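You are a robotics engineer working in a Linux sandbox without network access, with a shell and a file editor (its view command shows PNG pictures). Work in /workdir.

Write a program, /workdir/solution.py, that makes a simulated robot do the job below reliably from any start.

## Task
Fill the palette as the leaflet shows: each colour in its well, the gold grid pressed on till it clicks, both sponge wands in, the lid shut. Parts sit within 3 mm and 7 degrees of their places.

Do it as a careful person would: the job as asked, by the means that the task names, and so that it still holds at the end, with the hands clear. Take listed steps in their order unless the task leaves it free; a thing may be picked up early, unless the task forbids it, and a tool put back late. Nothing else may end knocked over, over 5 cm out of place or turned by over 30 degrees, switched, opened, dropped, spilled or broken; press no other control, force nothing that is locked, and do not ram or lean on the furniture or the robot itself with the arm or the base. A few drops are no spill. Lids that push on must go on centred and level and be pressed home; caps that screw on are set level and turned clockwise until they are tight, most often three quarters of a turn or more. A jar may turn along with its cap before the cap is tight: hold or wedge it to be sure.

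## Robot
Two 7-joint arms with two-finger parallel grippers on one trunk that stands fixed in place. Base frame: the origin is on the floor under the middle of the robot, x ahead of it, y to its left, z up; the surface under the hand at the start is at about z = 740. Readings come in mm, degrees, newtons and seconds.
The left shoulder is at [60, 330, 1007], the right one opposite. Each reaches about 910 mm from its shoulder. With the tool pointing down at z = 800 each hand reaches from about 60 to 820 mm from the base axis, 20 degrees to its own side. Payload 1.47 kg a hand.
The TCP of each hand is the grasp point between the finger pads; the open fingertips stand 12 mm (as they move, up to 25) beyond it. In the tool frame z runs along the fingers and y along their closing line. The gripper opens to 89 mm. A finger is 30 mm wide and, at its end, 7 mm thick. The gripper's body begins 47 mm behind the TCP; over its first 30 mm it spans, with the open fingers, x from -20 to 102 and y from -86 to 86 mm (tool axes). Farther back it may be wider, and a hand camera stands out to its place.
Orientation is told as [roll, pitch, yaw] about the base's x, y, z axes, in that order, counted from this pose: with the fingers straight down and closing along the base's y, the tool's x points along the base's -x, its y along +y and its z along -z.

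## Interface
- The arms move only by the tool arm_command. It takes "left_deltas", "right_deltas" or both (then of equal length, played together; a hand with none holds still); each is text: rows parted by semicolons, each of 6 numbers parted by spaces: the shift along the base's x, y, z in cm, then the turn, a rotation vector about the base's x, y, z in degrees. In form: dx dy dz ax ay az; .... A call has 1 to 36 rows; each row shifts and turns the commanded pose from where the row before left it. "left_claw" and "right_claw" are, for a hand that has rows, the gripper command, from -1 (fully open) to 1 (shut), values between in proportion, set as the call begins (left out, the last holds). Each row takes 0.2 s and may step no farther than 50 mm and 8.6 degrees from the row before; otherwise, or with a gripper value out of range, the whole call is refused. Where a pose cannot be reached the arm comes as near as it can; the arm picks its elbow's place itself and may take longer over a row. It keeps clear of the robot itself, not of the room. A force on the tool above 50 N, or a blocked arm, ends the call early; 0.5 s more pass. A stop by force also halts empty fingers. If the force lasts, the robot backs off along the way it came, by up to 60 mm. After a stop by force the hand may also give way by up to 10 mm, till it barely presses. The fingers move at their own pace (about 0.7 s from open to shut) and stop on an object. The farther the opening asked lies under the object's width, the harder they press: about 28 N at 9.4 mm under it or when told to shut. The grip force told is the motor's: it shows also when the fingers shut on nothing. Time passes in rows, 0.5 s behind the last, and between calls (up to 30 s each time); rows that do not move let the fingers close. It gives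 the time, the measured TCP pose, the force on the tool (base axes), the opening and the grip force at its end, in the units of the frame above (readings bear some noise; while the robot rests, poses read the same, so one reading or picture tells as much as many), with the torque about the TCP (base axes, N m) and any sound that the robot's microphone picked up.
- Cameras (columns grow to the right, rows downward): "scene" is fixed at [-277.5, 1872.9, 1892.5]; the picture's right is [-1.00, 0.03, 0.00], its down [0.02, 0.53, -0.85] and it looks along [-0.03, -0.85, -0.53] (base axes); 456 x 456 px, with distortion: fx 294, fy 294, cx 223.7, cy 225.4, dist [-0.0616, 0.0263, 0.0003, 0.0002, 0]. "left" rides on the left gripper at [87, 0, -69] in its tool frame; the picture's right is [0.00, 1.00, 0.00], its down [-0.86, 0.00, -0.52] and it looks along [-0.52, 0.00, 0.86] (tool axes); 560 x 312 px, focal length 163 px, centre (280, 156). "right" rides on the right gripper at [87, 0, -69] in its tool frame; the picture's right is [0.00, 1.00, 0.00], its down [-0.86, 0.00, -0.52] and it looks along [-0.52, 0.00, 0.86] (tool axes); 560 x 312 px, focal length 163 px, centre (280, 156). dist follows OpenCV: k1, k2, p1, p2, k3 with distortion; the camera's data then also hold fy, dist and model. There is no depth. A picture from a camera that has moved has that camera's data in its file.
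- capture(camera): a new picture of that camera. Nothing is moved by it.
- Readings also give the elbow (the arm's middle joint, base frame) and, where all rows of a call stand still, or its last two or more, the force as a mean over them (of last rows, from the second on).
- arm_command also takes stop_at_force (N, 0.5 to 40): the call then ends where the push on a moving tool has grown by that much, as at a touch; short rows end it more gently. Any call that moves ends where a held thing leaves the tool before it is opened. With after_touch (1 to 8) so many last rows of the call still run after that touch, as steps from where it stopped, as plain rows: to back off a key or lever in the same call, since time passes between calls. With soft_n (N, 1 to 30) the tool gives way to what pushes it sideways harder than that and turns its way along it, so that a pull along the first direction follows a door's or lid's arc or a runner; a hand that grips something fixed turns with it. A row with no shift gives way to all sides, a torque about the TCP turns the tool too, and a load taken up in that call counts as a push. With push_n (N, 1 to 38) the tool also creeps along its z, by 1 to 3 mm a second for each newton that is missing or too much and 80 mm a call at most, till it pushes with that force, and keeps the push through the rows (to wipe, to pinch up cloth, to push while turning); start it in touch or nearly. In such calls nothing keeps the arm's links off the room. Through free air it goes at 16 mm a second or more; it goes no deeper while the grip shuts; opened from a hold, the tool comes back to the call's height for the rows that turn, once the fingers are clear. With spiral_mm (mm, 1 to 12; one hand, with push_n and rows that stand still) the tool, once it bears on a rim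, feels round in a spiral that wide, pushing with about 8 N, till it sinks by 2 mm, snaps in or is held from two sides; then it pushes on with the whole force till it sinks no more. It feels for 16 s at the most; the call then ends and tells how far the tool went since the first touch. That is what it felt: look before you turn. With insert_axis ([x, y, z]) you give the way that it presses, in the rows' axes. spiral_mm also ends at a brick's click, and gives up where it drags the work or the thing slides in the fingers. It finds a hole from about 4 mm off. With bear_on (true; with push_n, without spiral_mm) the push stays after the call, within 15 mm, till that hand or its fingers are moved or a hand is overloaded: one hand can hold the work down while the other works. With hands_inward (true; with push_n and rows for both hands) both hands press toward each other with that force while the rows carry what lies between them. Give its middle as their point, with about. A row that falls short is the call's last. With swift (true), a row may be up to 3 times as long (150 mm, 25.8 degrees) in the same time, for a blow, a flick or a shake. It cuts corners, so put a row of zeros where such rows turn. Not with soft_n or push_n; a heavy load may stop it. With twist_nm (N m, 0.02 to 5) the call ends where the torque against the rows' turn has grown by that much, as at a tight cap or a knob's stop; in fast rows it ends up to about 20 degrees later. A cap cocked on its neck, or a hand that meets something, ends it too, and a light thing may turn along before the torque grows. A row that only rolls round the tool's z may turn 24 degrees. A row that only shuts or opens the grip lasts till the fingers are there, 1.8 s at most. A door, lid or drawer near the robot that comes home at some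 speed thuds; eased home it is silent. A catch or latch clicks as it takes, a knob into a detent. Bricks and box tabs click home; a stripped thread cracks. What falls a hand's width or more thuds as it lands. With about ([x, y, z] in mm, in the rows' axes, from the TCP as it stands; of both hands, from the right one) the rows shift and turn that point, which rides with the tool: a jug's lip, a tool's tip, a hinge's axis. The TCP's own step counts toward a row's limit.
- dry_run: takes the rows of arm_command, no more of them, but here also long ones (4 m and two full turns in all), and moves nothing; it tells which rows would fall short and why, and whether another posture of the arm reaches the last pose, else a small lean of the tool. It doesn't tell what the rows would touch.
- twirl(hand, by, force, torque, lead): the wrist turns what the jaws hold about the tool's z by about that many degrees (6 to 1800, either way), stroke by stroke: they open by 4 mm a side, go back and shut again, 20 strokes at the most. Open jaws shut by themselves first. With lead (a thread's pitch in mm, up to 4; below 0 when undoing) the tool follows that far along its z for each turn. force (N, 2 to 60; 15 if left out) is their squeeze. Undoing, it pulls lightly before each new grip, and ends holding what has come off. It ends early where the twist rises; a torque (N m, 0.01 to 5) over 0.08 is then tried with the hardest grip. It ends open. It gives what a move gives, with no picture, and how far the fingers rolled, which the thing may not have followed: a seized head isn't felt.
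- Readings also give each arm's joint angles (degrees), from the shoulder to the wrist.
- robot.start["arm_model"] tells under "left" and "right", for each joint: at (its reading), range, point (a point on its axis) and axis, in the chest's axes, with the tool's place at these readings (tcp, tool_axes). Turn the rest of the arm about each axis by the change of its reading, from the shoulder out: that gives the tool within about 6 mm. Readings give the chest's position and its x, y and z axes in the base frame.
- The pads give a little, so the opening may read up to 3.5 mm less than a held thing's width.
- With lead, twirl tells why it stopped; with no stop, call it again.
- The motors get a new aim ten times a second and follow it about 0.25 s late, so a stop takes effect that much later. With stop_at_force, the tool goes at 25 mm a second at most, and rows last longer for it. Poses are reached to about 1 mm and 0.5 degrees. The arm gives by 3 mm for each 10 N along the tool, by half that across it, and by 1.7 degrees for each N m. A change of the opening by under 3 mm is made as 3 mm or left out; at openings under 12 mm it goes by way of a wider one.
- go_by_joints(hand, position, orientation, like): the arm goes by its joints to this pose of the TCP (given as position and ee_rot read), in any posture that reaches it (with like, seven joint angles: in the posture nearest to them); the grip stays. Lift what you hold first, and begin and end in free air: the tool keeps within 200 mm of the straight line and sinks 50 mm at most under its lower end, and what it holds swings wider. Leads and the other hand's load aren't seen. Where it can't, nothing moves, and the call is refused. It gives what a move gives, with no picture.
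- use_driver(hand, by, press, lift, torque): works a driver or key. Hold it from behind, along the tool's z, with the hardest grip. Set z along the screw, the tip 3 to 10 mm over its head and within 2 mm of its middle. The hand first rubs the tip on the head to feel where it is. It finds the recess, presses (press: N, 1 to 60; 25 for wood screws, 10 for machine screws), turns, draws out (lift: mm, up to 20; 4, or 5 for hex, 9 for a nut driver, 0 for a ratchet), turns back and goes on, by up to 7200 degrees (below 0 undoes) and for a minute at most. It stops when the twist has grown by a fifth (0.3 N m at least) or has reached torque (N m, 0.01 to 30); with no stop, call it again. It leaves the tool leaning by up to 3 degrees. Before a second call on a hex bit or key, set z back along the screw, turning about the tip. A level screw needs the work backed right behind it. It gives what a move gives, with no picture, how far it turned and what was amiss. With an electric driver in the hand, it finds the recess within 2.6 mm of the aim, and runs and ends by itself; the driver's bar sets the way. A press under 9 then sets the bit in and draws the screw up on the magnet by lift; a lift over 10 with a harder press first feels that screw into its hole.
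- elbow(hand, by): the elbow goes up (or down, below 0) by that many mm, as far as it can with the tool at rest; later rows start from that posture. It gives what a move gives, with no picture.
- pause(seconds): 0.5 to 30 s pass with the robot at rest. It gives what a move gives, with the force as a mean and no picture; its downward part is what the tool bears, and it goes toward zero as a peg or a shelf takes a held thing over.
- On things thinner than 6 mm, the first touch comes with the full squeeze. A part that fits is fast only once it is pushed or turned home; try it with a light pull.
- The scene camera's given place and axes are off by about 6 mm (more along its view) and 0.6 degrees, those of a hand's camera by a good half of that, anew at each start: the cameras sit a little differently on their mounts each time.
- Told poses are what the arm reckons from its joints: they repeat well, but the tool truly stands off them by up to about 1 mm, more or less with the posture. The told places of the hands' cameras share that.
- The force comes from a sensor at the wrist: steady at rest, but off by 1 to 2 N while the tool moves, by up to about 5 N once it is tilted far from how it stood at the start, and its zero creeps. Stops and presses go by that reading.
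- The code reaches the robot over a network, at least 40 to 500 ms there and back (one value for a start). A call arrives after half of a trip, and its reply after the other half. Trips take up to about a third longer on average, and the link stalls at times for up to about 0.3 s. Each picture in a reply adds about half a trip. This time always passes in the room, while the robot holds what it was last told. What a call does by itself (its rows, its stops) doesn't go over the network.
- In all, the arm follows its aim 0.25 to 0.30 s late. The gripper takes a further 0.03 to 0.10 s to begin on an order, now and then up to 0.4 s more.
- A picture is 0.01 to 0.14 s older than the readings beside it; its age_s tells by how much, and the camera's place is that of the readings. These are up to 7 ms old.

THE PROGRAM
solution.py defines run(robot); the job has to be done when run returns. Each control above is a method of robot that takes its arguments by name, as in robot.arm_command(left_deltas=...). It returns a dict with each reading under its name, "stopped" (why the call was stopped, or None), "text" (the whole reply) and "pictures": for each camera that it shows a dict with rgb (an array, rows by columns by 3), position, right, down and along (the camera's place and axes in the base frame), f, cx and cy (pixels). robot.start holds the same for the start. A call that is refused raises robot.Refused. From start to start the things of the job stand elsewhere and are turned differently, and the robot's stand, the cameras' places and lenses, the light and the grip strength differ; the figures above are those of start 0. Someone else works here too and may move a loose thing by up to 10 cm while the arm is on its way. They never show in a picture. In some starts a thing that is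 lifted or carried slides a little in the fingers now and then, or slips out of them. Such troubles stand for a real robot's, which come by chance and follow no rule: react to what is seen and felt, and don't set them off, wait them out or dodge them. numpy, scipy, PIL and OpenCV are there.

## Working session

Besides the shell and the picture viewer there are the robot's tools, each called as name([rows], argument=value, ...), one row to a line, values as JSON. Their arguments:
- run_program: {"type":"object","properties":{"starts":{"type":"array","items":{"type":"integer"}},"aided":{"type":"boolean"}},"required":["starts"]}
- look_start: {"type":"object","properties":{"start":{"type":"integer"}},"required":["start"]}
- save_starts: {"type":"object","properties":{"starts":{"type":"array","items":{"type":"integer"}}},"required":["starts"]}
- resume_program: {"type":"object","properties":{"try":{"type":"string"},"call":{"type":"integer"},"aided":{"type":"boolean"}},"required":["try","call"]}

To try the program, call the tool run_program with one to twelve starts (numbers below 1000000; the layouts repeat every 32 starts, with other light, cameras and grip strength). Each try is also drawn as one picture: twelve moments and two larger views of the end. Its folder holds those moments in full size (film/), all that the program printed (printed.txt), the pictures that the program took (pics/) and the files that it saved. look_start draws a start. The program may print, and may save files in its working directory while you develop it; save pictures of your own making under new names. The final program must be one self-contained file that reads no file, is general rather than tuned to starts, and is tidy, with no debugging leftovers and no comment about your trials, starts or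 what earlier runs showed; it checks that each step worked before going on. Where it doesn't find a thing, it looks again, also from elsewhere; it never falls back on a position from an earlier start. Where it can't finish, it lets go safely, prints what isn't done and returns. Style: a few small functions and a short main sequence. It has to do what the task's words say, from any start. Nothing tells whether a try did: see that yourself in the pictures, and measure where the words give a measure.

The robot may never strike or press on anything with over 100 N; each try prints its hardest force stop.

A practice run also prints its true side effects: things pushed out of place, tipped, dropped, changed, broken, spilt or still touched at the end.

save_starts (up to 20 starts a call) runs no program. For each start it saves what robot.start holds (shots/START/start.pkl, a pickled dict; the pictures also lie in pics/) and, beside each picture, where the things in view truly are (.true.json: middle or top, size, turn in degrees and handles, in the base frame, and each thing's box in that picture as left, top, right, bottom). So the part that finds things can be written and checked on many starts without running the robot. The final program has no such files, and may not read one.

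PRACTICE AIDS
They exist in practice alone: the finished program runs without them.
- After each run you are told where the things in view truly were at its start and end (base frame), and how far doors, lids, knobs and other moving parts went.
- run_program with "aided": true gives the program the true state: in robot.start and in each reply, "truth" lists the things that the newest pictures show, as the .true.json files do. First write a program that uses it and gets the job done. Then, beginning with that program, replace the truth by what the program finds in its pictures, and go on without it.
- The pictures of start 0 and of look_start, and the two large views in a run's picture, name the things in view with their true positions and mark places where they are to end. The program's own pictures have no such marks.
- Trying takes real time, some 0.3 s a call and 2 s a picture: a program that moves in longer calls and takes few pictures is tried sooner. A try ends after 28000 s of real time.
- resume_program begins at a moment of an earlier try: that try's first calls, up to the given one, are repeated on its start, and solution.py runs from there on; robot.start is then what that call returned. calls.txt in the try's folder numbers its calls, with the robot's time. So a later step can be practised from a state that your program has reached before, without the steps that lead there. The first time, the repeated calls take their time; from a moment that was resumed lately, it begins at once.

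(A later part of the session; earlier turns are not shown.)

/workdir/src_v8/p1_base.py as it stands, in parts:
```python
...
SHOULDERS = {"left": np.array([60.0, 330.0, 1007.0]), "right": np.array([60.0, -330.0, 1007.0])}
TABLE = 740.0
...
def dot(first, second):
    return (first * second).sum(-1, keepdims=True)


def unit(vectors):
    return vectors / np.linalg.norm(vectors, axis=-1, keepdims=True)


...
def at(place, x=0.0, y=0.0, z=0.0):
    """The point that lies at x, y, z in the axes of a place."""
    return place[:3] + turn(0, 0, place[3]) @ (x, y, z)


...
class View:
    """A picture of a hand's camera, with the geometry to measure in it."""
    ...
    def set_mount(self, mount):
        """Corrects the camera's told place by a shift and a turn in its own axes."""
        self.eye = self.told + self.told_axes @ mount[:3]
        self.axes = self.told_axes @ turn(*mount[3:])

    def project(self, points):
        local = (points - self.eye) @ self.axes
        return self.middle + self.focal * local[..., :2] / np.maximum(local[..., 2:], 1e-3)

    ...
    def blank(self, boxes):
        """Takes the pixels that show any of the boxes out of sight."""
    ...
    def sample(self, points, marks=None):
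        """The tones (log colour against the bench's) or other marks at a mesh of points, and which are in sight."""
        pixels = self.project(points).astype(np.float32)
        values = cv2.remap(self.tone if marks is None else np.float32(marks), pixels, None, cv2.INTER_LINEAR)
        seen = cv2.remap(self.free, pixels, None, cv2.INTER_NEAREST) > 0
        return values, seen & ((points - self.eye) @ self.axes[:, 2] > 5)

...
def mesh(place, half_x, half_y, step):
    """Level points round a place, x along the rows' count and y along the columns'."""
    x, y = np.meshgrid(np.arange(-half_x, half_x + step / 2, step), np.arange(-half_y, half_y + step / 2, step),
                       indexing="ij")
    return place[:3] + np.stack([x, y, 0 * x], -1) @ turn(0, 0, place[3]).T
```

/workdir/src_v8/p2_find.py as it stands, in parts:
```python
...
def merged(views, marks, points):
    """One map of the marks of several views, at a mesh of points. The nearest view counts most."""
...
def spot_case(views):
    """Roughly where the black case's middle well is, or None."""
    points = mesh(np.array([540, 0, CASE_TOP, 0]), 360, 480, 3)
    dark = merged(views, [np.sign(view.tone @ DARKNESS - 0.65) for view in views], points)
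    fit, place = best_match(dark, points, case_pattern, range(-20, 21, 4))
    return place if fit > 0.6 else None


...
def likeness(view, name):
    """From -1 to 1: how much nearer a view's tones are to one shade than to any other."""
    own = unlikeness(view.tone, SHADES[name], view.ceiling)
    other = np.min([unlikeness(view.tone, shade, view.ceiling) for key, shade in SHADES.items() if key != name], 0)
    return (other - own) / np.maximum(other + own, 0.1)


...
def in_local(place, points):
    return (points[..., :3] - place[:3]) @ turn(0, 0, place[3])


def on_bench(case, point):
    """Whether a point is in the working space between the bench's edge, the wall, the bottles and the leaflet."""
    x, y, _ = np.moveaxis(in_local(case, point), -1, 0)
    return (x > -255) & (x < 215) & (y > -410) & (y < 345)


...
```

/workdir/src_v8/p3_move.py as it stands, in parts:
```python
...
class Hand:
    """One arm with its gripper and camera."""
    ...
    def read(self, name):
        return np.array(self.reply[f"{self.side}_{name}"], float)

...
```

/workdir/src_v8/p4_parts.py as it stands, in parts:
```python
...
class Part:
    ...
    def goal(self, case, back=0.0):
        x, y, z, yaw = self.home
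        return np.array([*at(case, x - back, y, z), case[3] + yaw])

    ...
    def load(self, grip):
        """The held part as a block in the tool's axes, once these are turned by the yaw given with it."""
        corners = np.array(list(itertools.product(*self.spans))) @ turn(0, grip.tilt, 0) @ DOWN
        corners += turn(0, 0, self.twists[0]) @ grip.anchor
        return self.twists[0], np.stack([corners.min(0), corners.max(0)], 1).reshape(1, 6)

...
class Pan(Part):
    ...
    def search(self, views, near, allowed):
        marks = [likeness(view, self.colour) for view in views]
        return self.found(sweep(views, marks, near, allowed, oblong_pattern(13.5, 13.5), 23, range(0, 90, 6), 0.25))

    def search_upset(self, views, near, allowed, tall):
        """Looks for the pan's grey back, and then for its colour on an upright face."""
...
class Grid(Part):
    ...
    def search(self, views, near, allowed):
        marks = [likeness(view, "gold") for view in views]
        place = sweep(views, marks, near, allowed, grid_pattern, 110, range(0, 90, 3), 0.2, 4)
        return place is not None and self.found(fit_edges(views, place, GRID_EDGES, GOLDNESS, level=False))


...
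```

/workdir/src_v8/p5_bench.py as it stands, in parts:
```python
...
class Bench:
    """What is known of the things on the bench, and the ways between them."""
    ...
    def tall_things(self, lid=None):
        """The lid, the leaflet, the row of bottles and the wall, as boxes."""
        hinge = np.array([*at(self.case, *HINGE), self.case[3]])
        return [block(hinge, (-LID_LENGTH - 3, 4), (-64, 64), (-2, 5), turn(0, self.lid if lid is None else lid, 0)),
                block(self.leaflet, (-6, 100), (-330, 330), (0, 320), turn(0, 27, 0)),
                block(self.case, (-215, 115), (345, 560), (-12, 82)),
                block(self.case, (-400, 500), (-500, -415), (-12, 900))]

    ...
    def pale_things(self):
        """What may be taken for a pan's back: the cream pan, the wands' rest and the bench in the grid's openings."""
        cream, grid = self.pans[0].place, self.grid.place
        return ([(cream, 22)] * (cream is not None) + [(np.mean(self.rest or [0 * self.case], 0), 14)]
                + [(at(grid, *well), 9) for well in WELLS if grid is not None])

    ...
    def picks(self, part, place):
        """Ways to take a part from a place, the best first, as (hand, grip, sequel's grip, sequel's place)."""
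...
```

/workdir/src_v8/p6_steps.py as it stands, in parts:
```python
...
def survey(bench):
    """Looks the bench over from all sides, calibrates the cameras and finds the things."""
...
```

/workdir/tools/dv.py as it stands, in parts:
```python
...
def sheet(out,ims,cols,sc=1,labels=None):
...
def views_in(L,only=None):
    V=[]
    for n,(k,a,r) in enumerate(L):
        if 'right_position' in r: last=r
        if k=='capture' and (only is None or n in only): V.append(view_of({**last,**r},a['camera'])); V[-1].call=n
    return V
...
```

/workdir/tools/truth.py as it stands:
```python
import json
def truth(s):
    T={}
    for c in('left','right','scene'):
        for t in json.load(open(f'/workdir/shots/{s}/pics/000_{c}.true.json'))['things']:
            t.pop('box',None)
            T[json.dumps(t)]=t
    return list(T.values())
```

```bash
cd /workdir && cat > tools/offl.py <<'E'
"""dev: views and a bench from the pictures saved by a plain run"""
from dv import *
import json,core
from PIL import Image
C=np.array([[0,1,0],[-0.8572,0,-0.5150],[-0.5150,0,0.8572]]).T
def pic_view(run,n,w=89.0,mount=np.zeros(6)):
    p=json.load(open(f'/workdir/runs/{run}/pics/{n}.json')); p['rgb']=np.array(Image.open(f'/workdir/runs/{run}/pics/{n}.png').convert('RGB'))
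    A=np.array([p['right'],p['down'],p['along']]).T; R=Rotation.from_matrix(A@C.T).as_matrix()
    v=View(p,np.array(p['position'])-R@(87,0,-69),R,w,mount); v.side=n.split('_')[1]; v.name=n; return v
def names(run): return sorted(os.path.basename(f)[:-4] for f in glob.glob(f'/workdir/runs/{run}/pics/*.png') if 'scene' not in f)
class FakeRobot:
    class Refused(Exception): pass
    def __init__(s): s.start=pickle.load(open('/workdir/shots/0/start.pkl','rb'))
def bench_of(run):
    ns=[n for n in names(run) if not n.startswith('000')][:10]
    V=[pic_view(run,n) for n in ns]; rb=FakeRobot()
    hands={s:Hand(rb,s) for s in SHOULDERS}
    b=Bench(hands,spot_case(V)); q=[[v for v in V if v.side==s] for s in hands]
    old=core.tour; core.tour=lambda *a:q.pop(0)
    try: survey(b)
    finally: core.tour=old
    b.active=hands['right']; return b
E
cat > tools/t66.py <<'E'
from offl import *
run='046_start2111'; b=bench_of(run); print(b.case,b.leaflet)
for p in b.pans[:2]: p.place=p.goal(b.case); p.seated=True
pan=b.pans[2]; N=names(run); i=N.index('128_right')
m=b.hands['right'].mount
for k in range(0,15):
    ns=N[i+14*k:i+14*k+4]
    if len(ns)<4: break
    V=[pic_view(run,n,mount=m) for n in ns]
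    near=np.array([664,-103,790.]); near=at(np.array([*near,100*k]),90*(k>0))
    pan.place=None
    a=pan.search(V,near,partial(b.vacant,[]))
    r1=pan.place,pan.lie
    c=pan.search_upset(V,near,partial(b.vacant,b.pale_things()),b.tall_things())
    print(k,ns[0],a,r1 if a else '',c,pan.place,pan.lie, len(b.picks(pan,pan.place)) if c else '')
E
cd tools && python t66.py
```

```text
[ 6.34722896e+02 -7.06661151e+01  7.52000000e+02  1.62512542e-02] [880.56780634 -72.82315391 740.          -7.98374875]
0 128_right False  False None flat 
1 169_right False  False None flat 
2 207_right False  True [ 669.42766413  -99.7818129   768.         -119.6144387 ] upright 0
3 245_right False  True [ 669.          -95.94228634  768.         -111.21635667] upright 0
4 285_right False  False None upright 
5 323_right False  False None upright 
6 359_right False  True [ 670.         -100.94228634  768.         -127.2343406 ] upright 0
7 396_right False  True [ 665.57233587  -95.7818129   768.         -111.0628796 ] upright 0
8 434_right False  True [ 669.62833599  -96.36730223  768.         -114.10421212] upright 0
9 472_right False  False None upright 
10 508_right False  False None upright 
11 544_right False  True [ 671.57233587 -100.2181871   768.         -128.60148387] upright 0
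12 580_right False  True [ 669.          -96.05771366  768.         -110.92103534] upright 0
13 618_right False  False None upright 
14 653_right False  False None upright 
```

```bash
cd /workdir && cat tools/stagesol.py; cat tools/stage.py | head -80; cat > tools/t67.py <<'E'
from offl import *
run='046_start2111'; b=bench_of(run); N=names(run); i=N.index('128_right'); m=b.hands['right'].mount
ims=[];lab=[]
for n in N[i:i+4]+N[i+8:i+18]+N[i+28:i+32]:
    v=pic_view(run,n,mount=b.hands[n.split('_')[1]].mount); u=v.project(np.array([664,-103,765.])).round().astype(int)
    L=likeness(v,'orange')
    def cr(a): return cv2.getRectSubPix(np.float32(a),(70,70),tuple(map(float,u)))
    ims+=[cr(v.rgb),cr(L*127+128)]; lab+=[n,'']
    tones,seen=v.sample(np.array([[[664+dx,-107,765+dz] for dx in(-6,0,6)] for dz in(-6,0,6)],float)); print(n,v.eye.round(),tones.mean((0,1)).round(2),seen.all())
sheet('/workdir/view/b2111.png',ims,6,3,lab)
E
cd tools && python t67.py
```

```text
import sys,time; sys.path[:0]=['/workdir','/workdir/tools']
import core, numpy as np
from rec import Rec
import spy, stage
def run(robot):
    robot=Rec(robot); spy.install(core,robot); stage.install(core,robot,dict(Pan=0.3,Grid=0.8,Wand=0.7),7,0.4)
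    core.run(robot)
"""dev: stages drops of held parts, to exercise the recovery"""
import numpy as np
def install(core,robot,chance,most=8,flip=0.0):
    from core import Trouble,Hand,Bench,along,make_pose,at,for_arm,TABLE
    rng=np.random.default_rng(int(abs(robot.start['right_position'][0])*10+abs(robot.start['left_position'][1])*1000)+int(robot.start['pictures']['left']['rgb'][100,100].sum()))
    seat=core.seat; n=[0]; done={}
    def s2(bench,hand,grip):
        part=hand.load[0]; kind=type(part).__name__
        if n[0]<most and done.get(part.name,0)<1 and rng.random()<chance[kind]:
            done[part.name]=1; n[0]+=1
            spots=[at(bench.case,rng.uniform(-110,60),rng.uniform(-100,100))]*4
            if kind=='Grid': spots=[at(bench.case,rng.uniform(-130,-10),rng.uniform(-140,140))]
            if kind=='Pan':
                spots+=[at(bench.grid.place,*rng.uniform(-65,65,2))]*2+[at(bench.rest[0],*rng.uniform(-40,40,2))]
                spots+=[at(p.place,*rng.uniform(-20,20,2)) for p in bench.pans if p.place is not None and not p.seated][:1]
            spot=spots[rng.integers(len(spots))]
            goal=hand.aim.copy(); goal[:2]=spot[:2]; goal[2]=TABLE+rng.uniform(70,100)
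            for k in range(20):
                g=goal.copy(); g[3]+=rng.uniform(-60,60)*(1+k/5); g[4:]=rng.uniform(-1,1,2)*(25 if kind=='Pan' else 4)*(rng.random()<flip)
                g=for_arm(hand.side,g)
                if hand.room(g,bench.all_things(),part.approach+10)[0]>8 and bench.way(hand,g) is not None:
                    bench.fly(hand,g); hand.grip(part.approach+4)
                    core.print('STAGED drop',part.name,g.round())
                    raise Trouble('staged')
        return seat(bench,hand,grip)
    core.seat=s2
128_right [ 614. -244.  914.] [-0.64 -1.32 -1.94] True
130_right [ 699. -117.  914.] [-0.41 -0.91 -1.17] True
132_right [682. -84. 914.] [-0.03 -0.08 -0.08] True
135_right [593. -76. 913.] [-0.3  -0.32 -0.35] True
150_right [ 564. -176. 1024.] [-0.57 -1.18 -1.64] True
154_right [ 762. -166. 1033.] [-0.63 -1.14 -1.42] True
156_right [537. -44. 984.] [-0.31 -0.34 -0.36] True
159_right [ 532. -235. 1013.] [-0.49 -1.15 -1.71] True
162_right [441. -60. 943.] [-0.66 -0.69 -0.71] False
164_right [548. -76. 904.] [-0.75 -0.81 -0.82] True
169_right [ 616. -162.  913.] [-0.55 -1.21 -1.81] True
171_right [684. -24. 914.] [-0.61 -0.66 -0.73] True
173_right [663.   6. 913.] [-0.66 -0.73 -0.88] True
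175_right [574.   2. 913.] [-0.9  -0.99 -1.2 ] False
207_right [ 554. -222.  914.] [-0.54 -1.22 -1.84] True
209_right [ 669. -174.  914.] [-0.44 -1.12 -1.72] True
211_right [621. -60. 914.] [-0.03 -0.06 -0.08] True
213_right [ 508. -107.  914.] [-0.46 -0.68 -0.75] True
```

View /workdir/view/b2111.png

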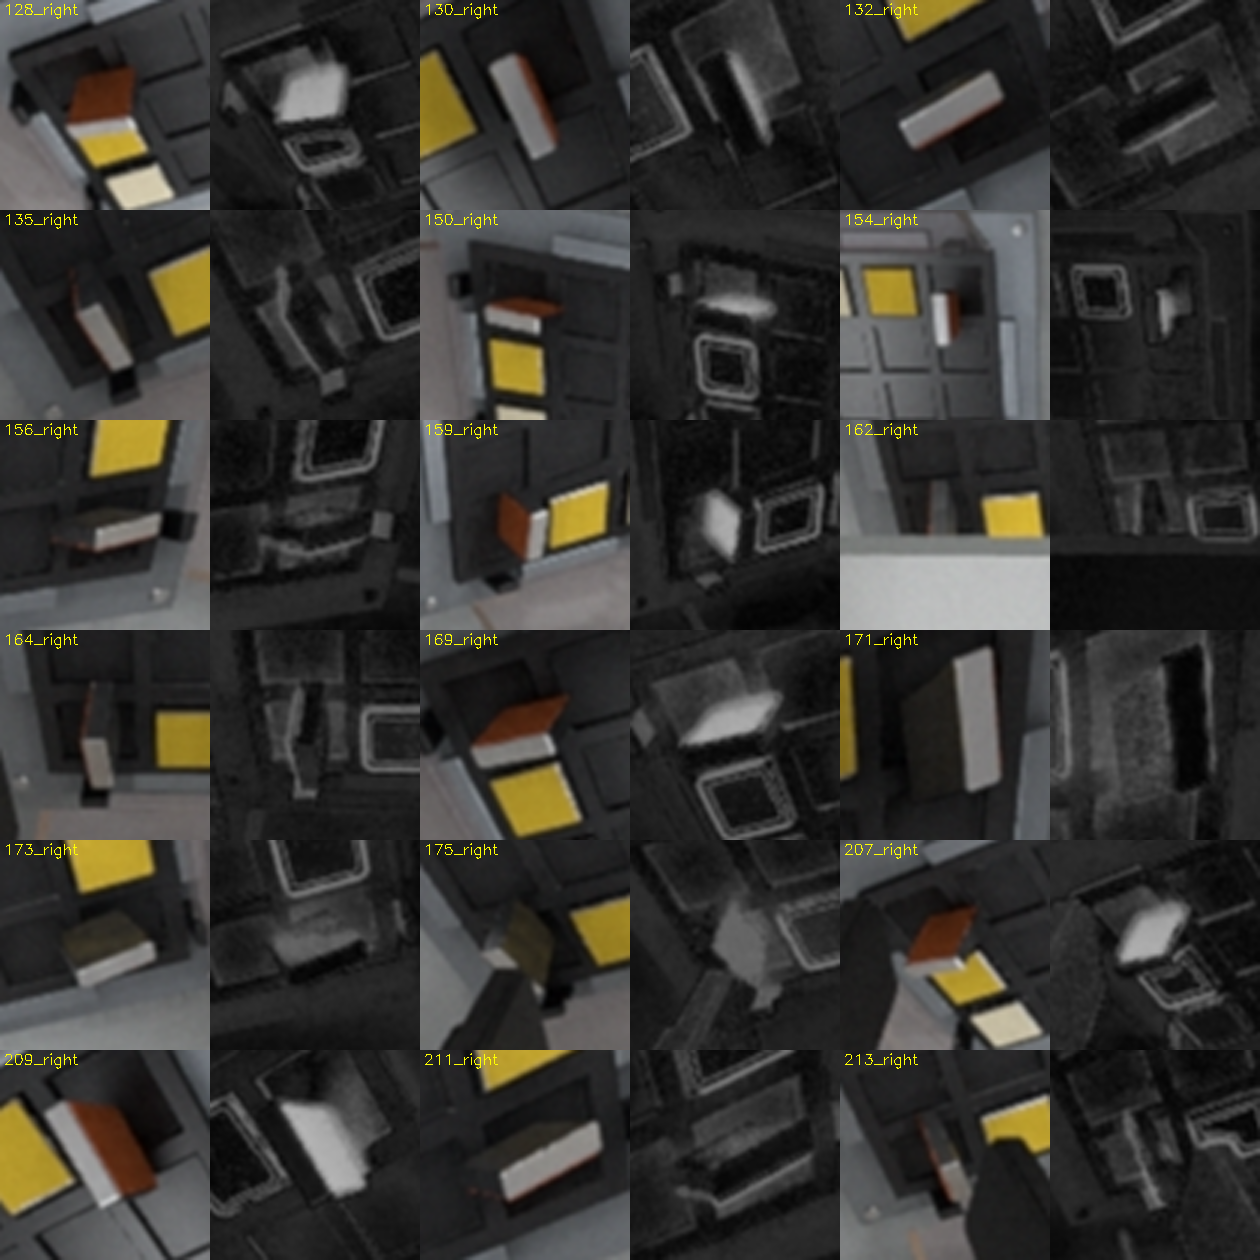

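```bash
cd /workdir && grep -l "upright" runs/*/trace.txt 2>/dev/null | while read f; do echo "$f $(ls $(dirname $f) | grep -c log.pkl)"; grep "< look_for.*upright" $f | cut -c1-140; done; df -h /workdir | tail -1; nproc; sed -n 1,60p tools/wandsol.py
```

```text
runs/024_start1/trace.txt 1
# < look_for None brown pan@[748.1, -67.2, 768.0, 174.2] upright cpu 9.2
runs/024_start4/trace.txt 1
# < look_for None brown pan@[728.8, -62.0, 768.0, 171.0] upright cpu 9.3
runs/037_start303/trace.txt 1
# < look_for None cream pan@[500.1, 139.1, 768.0, -94.7] upright cpu 19.0
runs/044_start3009/trace.txt 1
# < look_for None yellow pan@[439.2, -269.2, 768.0, 107.2] upright cpu 15.6
runs/045_start3008/trace.txt 1
# < look_for None cream pan@[689.7, -321.5, 768.0, 116.9] upright cpu 14.0
/dev/vda        252G   11G   71G  14% /
2
import sys,time; sys.path[:0]=['/workdir','/workdir/tools']
import core, numpy as np
from rec import Rec
import spy
from core import at,TABLE,for_arm,Trouble
def run(robot):
    robot=Rec(robot); spy.install(core,robot)
    rng=np.random.default_rng(int(abs(robot.start['right_position'][0])*10+abs(robot.start['left_position'][1])*1000)+int(robot.start['pictures']['left']['rgb'][100,100].sum()))
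    mode=['wrong slot','on twin','pan on rest','pan on rest','second over tray','first over tray'][rng.integers(6)]
    core.print('MODE',mode)
    seat=core.seat; done=[]
    def drop(bench,hand,part,g):
        bench.fly(hand,for_arm(hand.side,g)); hand.grip(part.approach+4); done.append(1)
        core.print('STAGED drop',part.name,g.round()); raise Trouble('staged')
    def s2(bench,hand,grip):
        part=hand.load[0]; inner,outer=bench.wands
        if not done:
            if mode=='wrong slot' and part is inner:
                g=grip.pose(hand.side,outer.goal(bench.case),core.CLEARANCE); bench.fly(hand,grip.pose(hand.side,outer.goal(bench.case),core.HOVER)); hand.follow([g]); hand.grip(14); done.append(1); core.print('STAGED'); raise Trouble('staged')
            if mode=='on twin' and part is inner:
                drop(bench,hand,part,grip.pose(hand.side,outer.place+(*rng.uniform(-12,12,2),0,rng.uniform(-40,40)),core.HOVER))
            if mode=='second over tray' and part is outer or mode=='first over tray' and part is inner:
                drop(bench,hand,part,grip.pose(hand.side,inner.goal(bench.case)+(rng.uniform(-14,3),rng.uniform(-15,15),0,rng.uniform(-10,10)),core.HOVER))
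            if mode=='pan on rest' and part in bench.pans and hand.side=='right':
                w=bench.wands[rng.integers(2)].place; g=hand.aim.copy(); g[:2]=at(w,rng.choice([-1,1])*rng.uniform(30,42))[:2]; g[2]=TABLE+rng.uniform(100,130)
                if bench.way(hand,for_arm('right',g)) is not None: drop(bench,hand,part,g)
        return seat(bench,hand,grip)
    core.seat=s2
    core.run(robot)
```

```bash
cd /workdir && cat > tools/t68.py <<'E'
"""collects the searches for pans that went on to the upset stage, with views and truth"""
from offl import *
import re
out=[]
for f in sorted(glob.glob('/workdir/runs/*/trace.txt')):
    run=f.split('/')[-2]
    if int(run[:3])<24: continue
    lines=open(f).read().split('\n'); cases=[]; cur=None; n=0; lastpos=None
    for l in lines:
        m=re.match(r'(\d+) (\w+)',l)
        if m:
            n=int(m[1])
            if cur is not None and m[2]=='cap': cur['caps'].append(n)
        if l.startswith('# > look_for') and ' pan@' in l: cur=dict(colour=l.split()[4],caps=[],n0=n)
        elif cur is not None and (l.startswith('# < look_for') or 'not to be found' in l):
            cur['res']=l[2:110]
            if len(cur['caps'])>8 and not re.search(r'\] flat',l): cases.append(cur)
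            cur=None
    if not cases or not os.path.exists(f'/workdir/runs/{run}/log.pkl'): continue
    L=load(f'/workdir/runs/{run}/log.pkl'); V=views_in(L)
    rb=FakeRobot(); hands={s:Hand(rb,s) for s in SHOULDERS}
    S=V[:10]; b=Bench(hands,spot_case(S)); q=[[v for v in S if v.side==s] for s in hands]
    old=core.tour; core.tour=lambda *a:q.pop(0)
    try: survey(b)
    except Exception as e: print(run,e); continue
    finally: core.tour=old
    for c in cases:
        vs=[v for v in V if v.call in c['caps']]
        for v in vs: v.set_mount(hands[v.side].mount)
        T=[t for v in vs for t in v.truth or [] if t['name'].startswith(c['colour']+' colour')]
        print(run,c['colour'],c['n0'],len(vs),c['res'],T[0]['centre'] if T else None,flush=True)
        out.append(dict(run=run,colour=c['colour'],views=vs,true=T[0] if T else None,case=b.case,leaflet=b.leaflet,tall=b.tall_things(),res=c['res']))
pickle.dump(out,open('/tmp/upset.pkl','wb'))
E
cd tools && time python t68.py
```

```text
real	0m1.263s
user	0m0.747s
sys	0m0.144s
```

```bash
cd /workdir && grep -n -A45 "> look_for" runs/044_start3009/trace.txt | cut -c1-130 | head -60
```

```text
87:# > look_for . yellow pan@None
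88-60 arm r 34 claw=-1.0 121.7 [473.0,-301.4,839.4] [-0.1,0.1,48.6] F[-0.3,-0.2,0.1] w 88.7   | J[-20,1,24,139,-1,40,136]
89-61 capture right taken
90-62 arm r 13 claw=-1.0 125.2 [473.2,-301.2,839.4] [0.1,0.1,138.8] F[-0.4,-0.1,0.0] w 88.7   | J[-20,1,24,139,-1,40,46]
91-63 capture right taken
92-64 arm r 13 claw=-1.0 128.8 [473.1,-301.4,839.4] [-0.2,0.0,-131.0] F[-0.3,0.0,-0.2] w 88.7   | J[-20,1,24,139,-1,40,-45]
93-65 capture right taken
94-66 arm r 13 claw=-1.0 132.3 [473.1,-301.2,839.4] [-0.2,-0.1,-41.1] F[-0.5,0.3,0.2] w 88.7   | J[-20,1,24,139,-1,40,-134]
95-67 capture right taken
96-68 arm r 8  141.3 [339.5,-379.0,1018.9] [0.1,0.0,-90.0] F[-0.7,-0.1,0.3] w 88.7   | J[-31,-41,16,142,11,78,-111]
97-69 arm l 13 claw=-1.0 144.7 [475.8,69.7,940.0] [0.1,0.1,20.1] F[-0.2,0.1,0.1] w 88.7   | J[32,6,0,115,0,60,-128]
98-70 capture left taken
99-71 arm l 22 claw=-1.0 150.1 [605.5,51.1,960.9] [0.1,0.1,180.0] F[-0.2,-0.2,0.1] w 88.7   | J[40,30,-18,79,9,72,22]
100-72 capture left taken
101-73 arm l 12 claw=-1.0 153.5 [495.7,61.4,891.2] [0.0,0.1,99.9] F[-0.2,-0.2,0.1] w 88.7   | J[36,13,-5,114,1,53,-50]
102-74 capture left taken
103-75 arm l 13 claw=-1.0 157.0 [565.3,51.4,860.4] [0.1,-0.1,9.9] F[0.0,-0.1,0.3] w 88.7   | J[24,27,5,99,-3,54,-139]
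104-76 capture left taken
105-77 arm l 14  160.8 [339.7,481.1,1020.4] [0.0,-0.1,108.1] F[0.0,-0.3,0.0] w 88.7   | J[-7,-33,-17,137,-9,75,-91]
106-78 go_ r 1  162.5 [339.8,-379.2,1018.5] [0.1,0.0,-90.0] F[-0.5,-0.4,0.0] w 88.7   | J[6,-40,-12,142,-8,77,-91]
107-79 arm r 23 claw=-1.0 167.8 [495.5,-138.6,950.1] [0.2,0.1,100.2] F[-0.5,0.0,0.0] w 88.7   | J[-7,3,31,117,-2,61,105]
108-80 capture right taken
109-81 arm r 12 claw=-1.0 171.1 [625.9,-219.1,960.1] [0.0,-0.1,-180.0] F[-0.6,-0.2,0.3] w 88.7   | J[-16,24,34,90,-14,70,20]
110-82 capture right taken
111-83 arm r 12 claw=-1.0 174.5 [475.3,-180.1,909.6] [0.2,-0.1,-100.2] F[-0.2,-0.1,0.1] w 88.7   | J[-26,-2,45,129,2,53,-61]
112-84 capture right taken
113-85 arm r 12 claw=-1.0 177.8 [565.0,-309.7,939.8] [-0.1,0.2,-20.0] F[-0.5,-0.1,0.0] w 88.7   | J[-38,11,42,111,-9,61,-151]
114-86 capture right taken
115-87 arm r 7 claw=-1.0 180.2 [455.1,-119.1,850.4] [-2.8,14.7,-10.4] F[-0.7,-0.6,0.3] w 88.7   | J[-20,21,49,117,-10,62,-136]
116-88 capture right taken
117-89 arm r 5 claw=-1.0 182.1 [585.3,-119.1,829.3] [0.0,0.2,-0.1] F[-0.4,-0.2,0.4] w 88.7   | J[-13,34,41,102,-27,53,-140]
118-90 capture right taken
119-# PRINT the yellow pan is not to be found
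120-# > recover .
121-91 arm r 2  191.6 [585.1,-119.2,830.5] [0.0,0.1,-0.1] F[-0.4,-0.4,0.1] w 88.7   | J[-13,34,41,103,-27,53,-140]
122-# < recover None  cpu 0.0
123:# > look_for . yellow pan@None
124-92 arm r 35 claw=-1.0 199.4 [469.4,-204.7,837.8] [-0.3,-0.2,92.6] F[-0.2,-0.6,0.4] w 88.7   | J[10,4,7,136,0,40,105]
125-93 arm r 5 claw=-1.0 201.0 [456.4,-213.4,838.5] [0.0,-0.3,61.6] F[-0.3,-0.5,0.0] w 88.7   | J[10,1,6,139,0,40,135]
126-94 capture right taken
127-95 arm r 13 claw=-1.0 204.6 [456.1,-213.5,838.6] [0.0,-0.1,151.4] F[-0.2,-0.6,0.2] w 88.7   | J[9,1,7,139,0,40,45]
128-96 capture right taken
129-97 arm r 13 claw=-1.0 208.1 [456.5,-213.8,838.8] [0.1,-0.1,-118.4] F[-0.3,-0.5,0.1] w 88.7   | J[8,1,8,139,0,40,-45]
130-98 capture right taken
131-99 arm r 13 claw=-1.0 211.7 [456.6,-213.4,838.9] [0.2,-0.2,-28.7] F[-0.3,0.0,0.2] w 88.7   | J[7,1,9,139,0,40,-135]
132-100 capture right taken
133-101 arm r 9  221.2 [339.1,-379.1,1019.0] [0.0,0.0,-89.9] F[-0.4,0.0,0.1] w 88.7   | J[-12,-39,2,142,1,77,-101]
134-102 arm l 13 claw=-1.0 224.6 [475.4,71.1,939.7] [0.2,0.1,20.0] F[0.0,-0.2,-0.4] w 88.7   | J[28,5,5,115,-1,60,-128]
135-103 capture left taken
136-104 arm l 22 claw=-1.0 230.0 [606.0,50.2,961.1] [-0.1,-0.2,179.9] F[0.3,-0.3,0.2] w 88.7   | J[37,30,-14,78,7,73,23]
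137-105 capture left taken
138-106 arm l 12 claw=-1.0 233.3 [496.4,60.5,891.2] [0.0,0.2,99.9] F[0.1,-0.4,0.1] w 88.7   | J[32,13,-1,114,0,53,-49]
139-107 capture left taken
140-108 arm l 13 claw=-1.0 237.1 [566.0,50.5,860.5] [-0.1,-0.1,9.9] F[0.2,-0.5,-0.1] w 88.7   | J[21,27,9,99,-5,54,-138]
141-109 capture left taken
142-110 arm l 14  240.8 [340.4,479.3,1020.6] [0.0,0.2,108.1] F[0.1,-0.3,-0.3] w 88.7   | J[-11,-33,-14,137,-7,75,-93]
143-111 go_ r 1  242.1 [338.9,-379.2,1019.2] [0.0,0.0,-89.9] F[0.1,0.0,0.4] w 88.7   | J[7,-40,-12,142,-8,78,-91]
144-112 arm r 23 claw=-1.0 247.4 [495.7,-138.7,949.2] [-0.2,0.1,100.0] F[-0.5,-0.1,0.3] w 88.7   | J[-6,2,31,118,-2,60,105]
145-113 capture right taken
146-114 arm r 12 claw=-1.0 250.8 [625.9,-219.3,959.0] [0.1,0.1,-179.9] F[-0.5,0.0,0.3] w 88.7   | J[-16,24,34,91,-14,69,20]
```

```bash
cd /workdir/tools && sed -i "s/m\[2\]=='cap'/m[2]=='capture'/" t68.py && time python t68.py
```

```text
024_start1 brown 169 14 < look_for None brown pan@[623.1, -91.2, 766.0, 0.0] face down cpu 14.9 [479.0, -221.0, 746.0]
024_start1 brown 208 14 < look_for None brown pan@[634.1, -80.2, 748.0, 48.0] face down cpu 14.0 [479.0, -221.0, 746.0]
024_start1 brown 242 14 < look_for None brown pan@[748.1, -67.2, 768.0, 174.2] upright cpu 9.2 [479.0, -221.0, 746.0]
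024_start1 brown 281 11 < look_for None brown pan@[625.1, -72.2, 768.0, 0.0] face down cpu 14.0 [479.0, -221.0, 746.0]
024_start1 brown 324 14 < look_for None brown pan@[506.1, -195.2, 748.0, 6.0] face down cpu 15.6 [479.0, -221.0, 746.0]
024_start1 brown 364 14 < look_for None brown pan@[481.1, -223.2, 748.0, 18.0] face down cpu 14.9 None
024_start2 blue 370 14 < look_for None blue pan@[783.5, -193.9, 748.0, 18.0] face down cpu 15.2 [785.0, -195.0, 744.0]
024_start2 blue 458 13 < look_for None blue pan@[444.1, -139.6, 748.0, 0.0] face down cpu 14.7 [444.0, -141.0, 744.0]
024_start4 brown 258 14 < look_for None brown pan@[512.5, -118.7, 758.0, 12.0] face down cpu 15.1 [514.0, -119.0, 754.0]
024_start4 brown 300 14 < look_for None brown pan@[507.2, -123.5, 754.0, 0.0] face down cpu 15.0 [508.0, -124.0, 752.0]
024_start4 brown 342 14 < look_for None brown pan@[508.7, -124.0, 754.0, 0.0] face down cpu 14.7 [509.0, -124.0, 752.0]
024_start4 brown 387 14 < look_for None brown pan@[507.5, -124.0, 756.0, 0.0] face down cpu 15.4 [509.0, -124.0, 752.0]
024_start4 brown 429 14 < look_for None brown pan@[507.4, -124.4, 756.0, 0.0] face down cpu 14.5 [509.0, -124.0, 752.0]
024_start4 brown 471 14 < look_for None brown pan@[507.4, -123.4, 754.0, 0.0] face down cpu 14.8 [509.0, -124.0, 752.0]
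024_start4 brown 525 14 PRINT the brown pan is not to be found [494.0, -105.0, 770.0]
024_start4 brown 560 14 PRINT the brown pan is not to be found [494.0, -105.0, 770.0]
024_start4 brown 592 14 PRINT the brown pan is not to be found [494.0, -105.0, 770.0]
024_start4 brown 625 14 PRINT the brown pan is not to be found [494.0, -105.0, 770.0]
024_start4 brown 658 14 < look_for None brown pan@[608.8, -68.0, 768.0, 0.0] face down cpu 15.7 [494.0, -105.0, 770.0]
024_start4 brown 697 14 < look_for None brown pan@[728.8, -62.0, 768.0, 171.0] upright cpu 9.3 [494.0, -105.0, 770.0]
024_start4 brown 738 11 < look_for None brown pan@[617.8, -68.0, 768.0, 0.0] face down cpu 12.7 [494.0, -105.0, 770.0]
026_start12 purple 299 14 < look_for None purple pan@[451.6, -3.8, 748.0, 12.0] face down cpu 13.8 [452.0, -6.0, 744.0]
026_start14 pink 123 14 < look_for None pink pan@[443.4, 38.8, 748.0, 78.0] face down cpu 13.4 [443.0, 39.0, 744.0]
026_start16 brown 240 14 < look_for None brown pan@[551.2, -128.9, 760.0, 84.0] face down cpu 15.0 [551.0, -129.0, 757.0]
037_start303 cream 29 14 PRINT the cream pan is not to be found [621.0, -71.0, 744.0]
037_start303 cream 65 14 < look_for None cream pan@[500.1, 139.1, 768.0, -94.7] upright cpu 19.0 [621.0, -71.0, 744.0]
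037_start303 cream 108 14 PRINT the cream pan is not to be found [621.0, -71.0, 744.0]
037_start303 cream 143 14 PRINT the cream pan is not to be found [621.0, -71.0, 744.0]
037_start303 cream 178 14 PRINT the cream pan is not to be found [621.0, -71.0, 744.0]
044_start3009 yellow 59 14 PRINT the yellow pan is not to be found [442.0, -271.0, 754.0]
044_start3009 yellow 91 14 < look_for None yellow pan@[439.2, -269.2, 768.0, 107.2] upright cpu 15.6 [442.0, -271.0, 754.0]
045_start3008 cream 67 14 < look_for None cream pan@[689.7, -321.5, 768.0, 116.9] upright cpu 14.0 [692.0, -322.0, 754.0]bash: 14585 Killed                     python t68.py

real	2m39.764s
user	1m59.714s
sys	0m12.486s
```

```bash
cd /workdir/tools && mkdir -p /tmp/up && python - <<'E'
s=open('t68.py').read()
s=s.replace("out.append(dict(","pickle.dump(dict(").replace("res=c['res']))","res=c['res']),open(f\"/tmp/up/{run}_{c['n0']}.pkl\",'wb'))").replace("pickle.dump(out,open('/tmp/upset.pkl','wb'))\n","")
s=s.replace("if int(run[:3])<24: continue","if run not in sys.argv[1:]: continue")
s=s.replace("L=load(f'/workdir/runs/{run}/log.pkl'); V=views_in(L)","L=load(f'/workdir/runs/{run}/log.pkl'); first=[n for n,x in enumerate(L) if x[0]=='capture'][:10]; V=views_in(L,set(first+[n for c in cases for n in c['caps']])); del L")
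open('t68.py','w').write(s)
E
for r in 024_start1 024_start4 037_start303 044_start3009 045_start3008 026_start16; do python t68.py $r | wc -l; done; cat > t69.py <<'E'
from offl import *
run='046_start2111'; b=bench_of(run); N=names(run); i=N.index('128_right')
for k in range(0,12):
    vs=[pic_view(run,n,mount=b.hands[n.split('_')[1]].mount) for n in N[i+14*k:i+14*k+14]]
    pickle.dump(dict(run=run,colour='orange',views=vs,true=dict(centre=[664,-103,765]),case=b.case,leaflet=b.leaflet,tall=b.tall_things(),res=''),open(f'/tmp/up/{run}_{k:02}.pkl','wb'))
E
python t69.py; ls /tmp/up | wc -l; du -sh /tmp/up; free -g
```

```text
6
13
5
2
1
1
40
2.3G	/tmp/up
               total        used        free      shared  buff/cache   available
Mem:               3           0           1           0           2           3
Swap:              0           0           0
```

```bash
cd /workdir/tools && cat > t70.py <<'E'
from dv import *
import time
from functools import partial
def face_cover(views, marks, poses):
    axes = Rotation.from_euler("yz", poses[:, [4, 3]], degrees=True).as_matrix()
    points = poses[:, None, :3] + mesh(np.zeros(4), 11, 11, 5.5).reshape(-1, 3)[:, :2] @ axes[..., 1:].swapaxes(1, 2)
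    total = 0
    for view, own in zip(views, marks):
        values, seen = view.sample(points, own)
        rays = view.eye - poses[:, :3]
        total += (values * seen).mean(1) * np.maximum(dot(axes[..., 0], unit(rays))[:, 0], 0) * 200 / np.linalg.norm(rays, axis=1)
    return total
def fu(views, marks, near, allowed):
    points = mesh(np.array([*near[:2], TABLE + 20, 0]), 120, 120, 2)
    shown = sum(cv2.blur(np.float32(merged([view], [own], points) > 0.3), (7, 7)) for view, own in zip(views, marks))
    middle = points.reshape(-1, 3)[(shown * allowed(points)).argmax()]
    spread = np.arange(-15, 16, 5)
    poses = np.array(list(itertools.product(middle[0] + spread, middle[1] + spread, TABLE + np.arange(12, 34, 7), range(0, 360, 20), (0, -20, -40))))
    for step in (1, 1, 0.5, 0.5, 0.25):
        best = poses[face_cover(views, marks, poses).argmax()]
        poses = best + step * np.array(list(itertools.product((-1, 0, 1), repeat=5))) * (2.5, 2.5, 3, 10, 10)
    return best, face_cover(views, marks, best[None])[0], shown.max()
for f in sorted(glob.glob('/tmp/up/*.pkl')):
    c=pickle.load(open(f,'rb')); V=c['views']
    near=(V[0].tcp+V[1].tcp+V[2].tcp)/3
    for v in V: v.blank(c['tall'])
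    M=[likeness(v,c['colour']) for v in V]
    al=lambda p:on_bench(c['case'],p)&(in_local(c['leaflet'],p)[...,0]<-13)
    t=time.time(); best,sc,sh=fu(V,M,near,al)
    print(os.path.basename(f)[:-4],c['colour'],near[:2].round(),c['true'] and c['true']['centre'],best.round(1),round(sc,2),round(float(sh),2),round(time.time()-t,1),flush=True)
E
python t70.py
```

```text
024_start1_169 brown [ 502. -176.] [479.0, -221.0, 746.0] [ 612.5 -153.6  757.5  360.    15. ] 0.0 0.31 0.5
024_start1_208 brown [605. -83.] [479.0, -221.0, 746.0] [ 619.1 -150.8  770.   300.    25. ] 0.0 0.35 0.3
024_start1_242 brown [ 602. -109.] [479.0, -221.0, 746.0] [ 635.3 -152.4  774.5  170.    30. ] 0.0 0.31 0.3
024_start1_281 brown [621.  -5.] [479.0, -221.0, 746.0] [694.5  34.6 743.   10.   15. ] 0.0 0.47 0.4
024_start1_324 brown [602. -56.] [479.0, -221.0, 746.0] [ 648.4 -161.6  756.5    0.   -15. ] 0.0 0.24 0.4
024_start1_364 brown [ 506. -195.] None [ 614.2 -159.3  764.5  360.    15. ] 0.01 0.29 0.3
024_start4_258 brown [ 496. -131.] [514.0, -119.0, 754.0] [ 606.4 -187.   749.   290.    15. ] 0.0 0.18 0.3
024_start4_300 brown [ 512. -119.] [508.0, -124.0, 752.0] [ 622.9 -178.9  750.   270.    25. ] 0.0 0.24 0.3
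024_start4_342 brown [ 505. -124.] [509.0, -124.0, 752.0] [ 609.4 -185.5  743.   290.    15. ] 0.0 0.2 0.2
024_start4_387 brown [ 507. -122.] [509.0, -124.0, 752.0] [ 610.4 -184.3  743.   290.    15. ] 0.0 0.18 0.3
024_start4_429 brown [ 506. -124.] [509.0, -124.0, 752.0] [ 605.  -154.6  747.5  355.    20. ] 0.0 0.31 0.3
024_start4_471 brown [ 508. -125.] [509.0, -124.0, 752.0] [ 610.6 -160.   759.   360.    20. ] 0.0 0.22 0.2
024_start4_525 brown [414. -49.] [494.0, -105.0, 770.0] [ 271.4 -191.1  743.   150.    10. ] 0.0 0.0 0.3
024_start4_560 brown [398.  40.] [494.0, -105.0, 770.0] [ 307.5 -102.6  743.   170.    10. ] 0.0 0.04 0.3
024_start4_592 brown [331. -78.] [494.0, -105.0, 770.0] [ 308.  -192.4  743.   190.    15. ] 0.0 0.08 0.5
024_start4_625 brown [ 460. -127.] [494.0, -105.0, 770.0] [ 577.1 -145.5  743.   290.    25. ] 0.0 0.02 0.3
024_start4_658 brown [483.  10.] [494.0, -105.0, 770.0] [ 586.8 -114.   746.   350.    30. ] 0.0 0.04 0.2
024_start4_697 brown [577. -98.] [494.0, -105.0, 770.0] [680.8 -63.  782.  185.  -10. ] 0.19 0.45 0.3
024_start4_738 brown [629. -55.] [494.0, -105.0, 770.0] [ 622.6 -153.1  743.   330.    25. ] 0.0 0.47 0.3
026_start16_240 brown [ 516. -101.] [551.0, -129.0, 757.0] [ 568.7 -135.2  743.   310.    20. ] 0.0 1.76 0.2
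037_start303_108 cream [500. 138.] [621.0, -71.0, 744.0] [499.5 147.7 764.5 340.   15. ] 0.09 0.94 0.3
037_start303_143 cream [486. 227.] [621.0, -71.0, 744.0] [494.   96.  768.5 330.   15. ] 0.05 0.53 0.2
037_start303_178 cream [417. 108.] [621.0, -71.0, 744.0] [514.4 143.7 743.   10.    5. ] 0.0 0.78 0.3
037_start303_29 cream [416. -66.] [621.0, -71.0, 744.0] [ 273.2 -208.1  743.   170.    20. ] 0.0 0.0 0.2
037_start303_65 cream [418.  19.] [621.0, -71.0, 744.0] [493.5 125.8 759.  330.   10. ] 0.05 0.88 0.3
044_start3009_59 yellow [ 473. -301.] [442.0, -271.0, 754.0] [ 441.6 -267.8  753.5  125.     5. ] 0.19 1.24 0.3
044_start3009_91 yellow [ 456. -214.] [442.0, -271.0, 754.0] [ 440.3 -270.6  752.   125.    10. ] 0.34 2.14 0.2
045_start3008_67 cream [ 712. -305.] [692.0, -322.0, 754.0] [ 689.4 -319.4  756.   140.     0. ] 0.47 2.29 0.4
046_start2111_00 orange [ 638. -137.] [664, -103, 765] [ 662.8 -107.7  763.   270.     5. ] 0.17 0.84 0.2
046_start2111_01 orange [626. -53.] [664, -103, 765] [ 663. -108.  765.  270.    5.] 0.12 0.78 0.4
046_start2111_02 orange [ 588. -141.] [664, -103, 765] [ 664.1 -107.2  765.   270.     5. ] 0.26 1.88 0.3
046_start2111_03 orange [ 637. -126.] [664, -103, 765] [ 663.3 -107.9  764.5  270.     5. ] 0.17 1.08 0.2
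046_start2111_04 orange [ 634. -126.] [664, -103, 765] [ 663.9 -107.   763.   270.     5. ] 0.18 0.96 0.2
046_start2111_05 orange [622. -39.] [664, -103, 765] [ 663.6 -107.2  762.   270.     5. ] 0.09 0.55 0.2
046_start2111_06 orange [ 584. -127.] [664, -103, 765] [ 663.7 -107.5  764.5  270.     5. ] 0.21 1.41 0.2
046_start2111_07 orange [ 634. -130.] [664, -103, 765] [ 664.  -106.6  762.   270.     5. ] 0.18 1.18 0.4
046_start2111_08 orange [ 631. -126.] [664, -103, 765] [ 664.1 -107.1  763.   270.     5. ] 0.17 1.08 0.2
046_start2111_09 orange [ 634. -126.] [664, -103, 765] [ 664.  -107.1  763.   270.     5. ] 0.16 0.92 0.3
046_start2111_10 orange [625. -42.] [664, -103, 765] [ 663.3 -107.2  763.5  270.     5. ] 0.1 0.63 0.4
046_start2111_11 orange [ 584. -127.] [664, -103, 765] [ 664.4 -106.6  763.   270.     5. ] 0.21 1.41 0.2
```

```bash
cd /workdir/tools && cat > t71.py <<'E'
from dv import *
ims=[];lab=[]
for f,ks in(('024_start4_625',range(14)),('024_start4_697',range(4))):
  c=pickle.load(open(f'/tmp/up/{f}.pkl','rb')); P=np.array(c['true']['centre'])
  for k in ks:
    v=c['views'][k]; u=v.project(P); L=likeness(v,c['colour'])
    def cr(a): return cv2.getRectSubPix(np.float32(a),(60,60),tuple(map(float,u)))
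    ims+=[cr(v.rgb*1.6),cr(L*127+128)]; lab+=[k,'']
sheet('/workdir/view/b.png',ims,8,2.5,lab)
E
python t71.py
```

```text
(no output)
```

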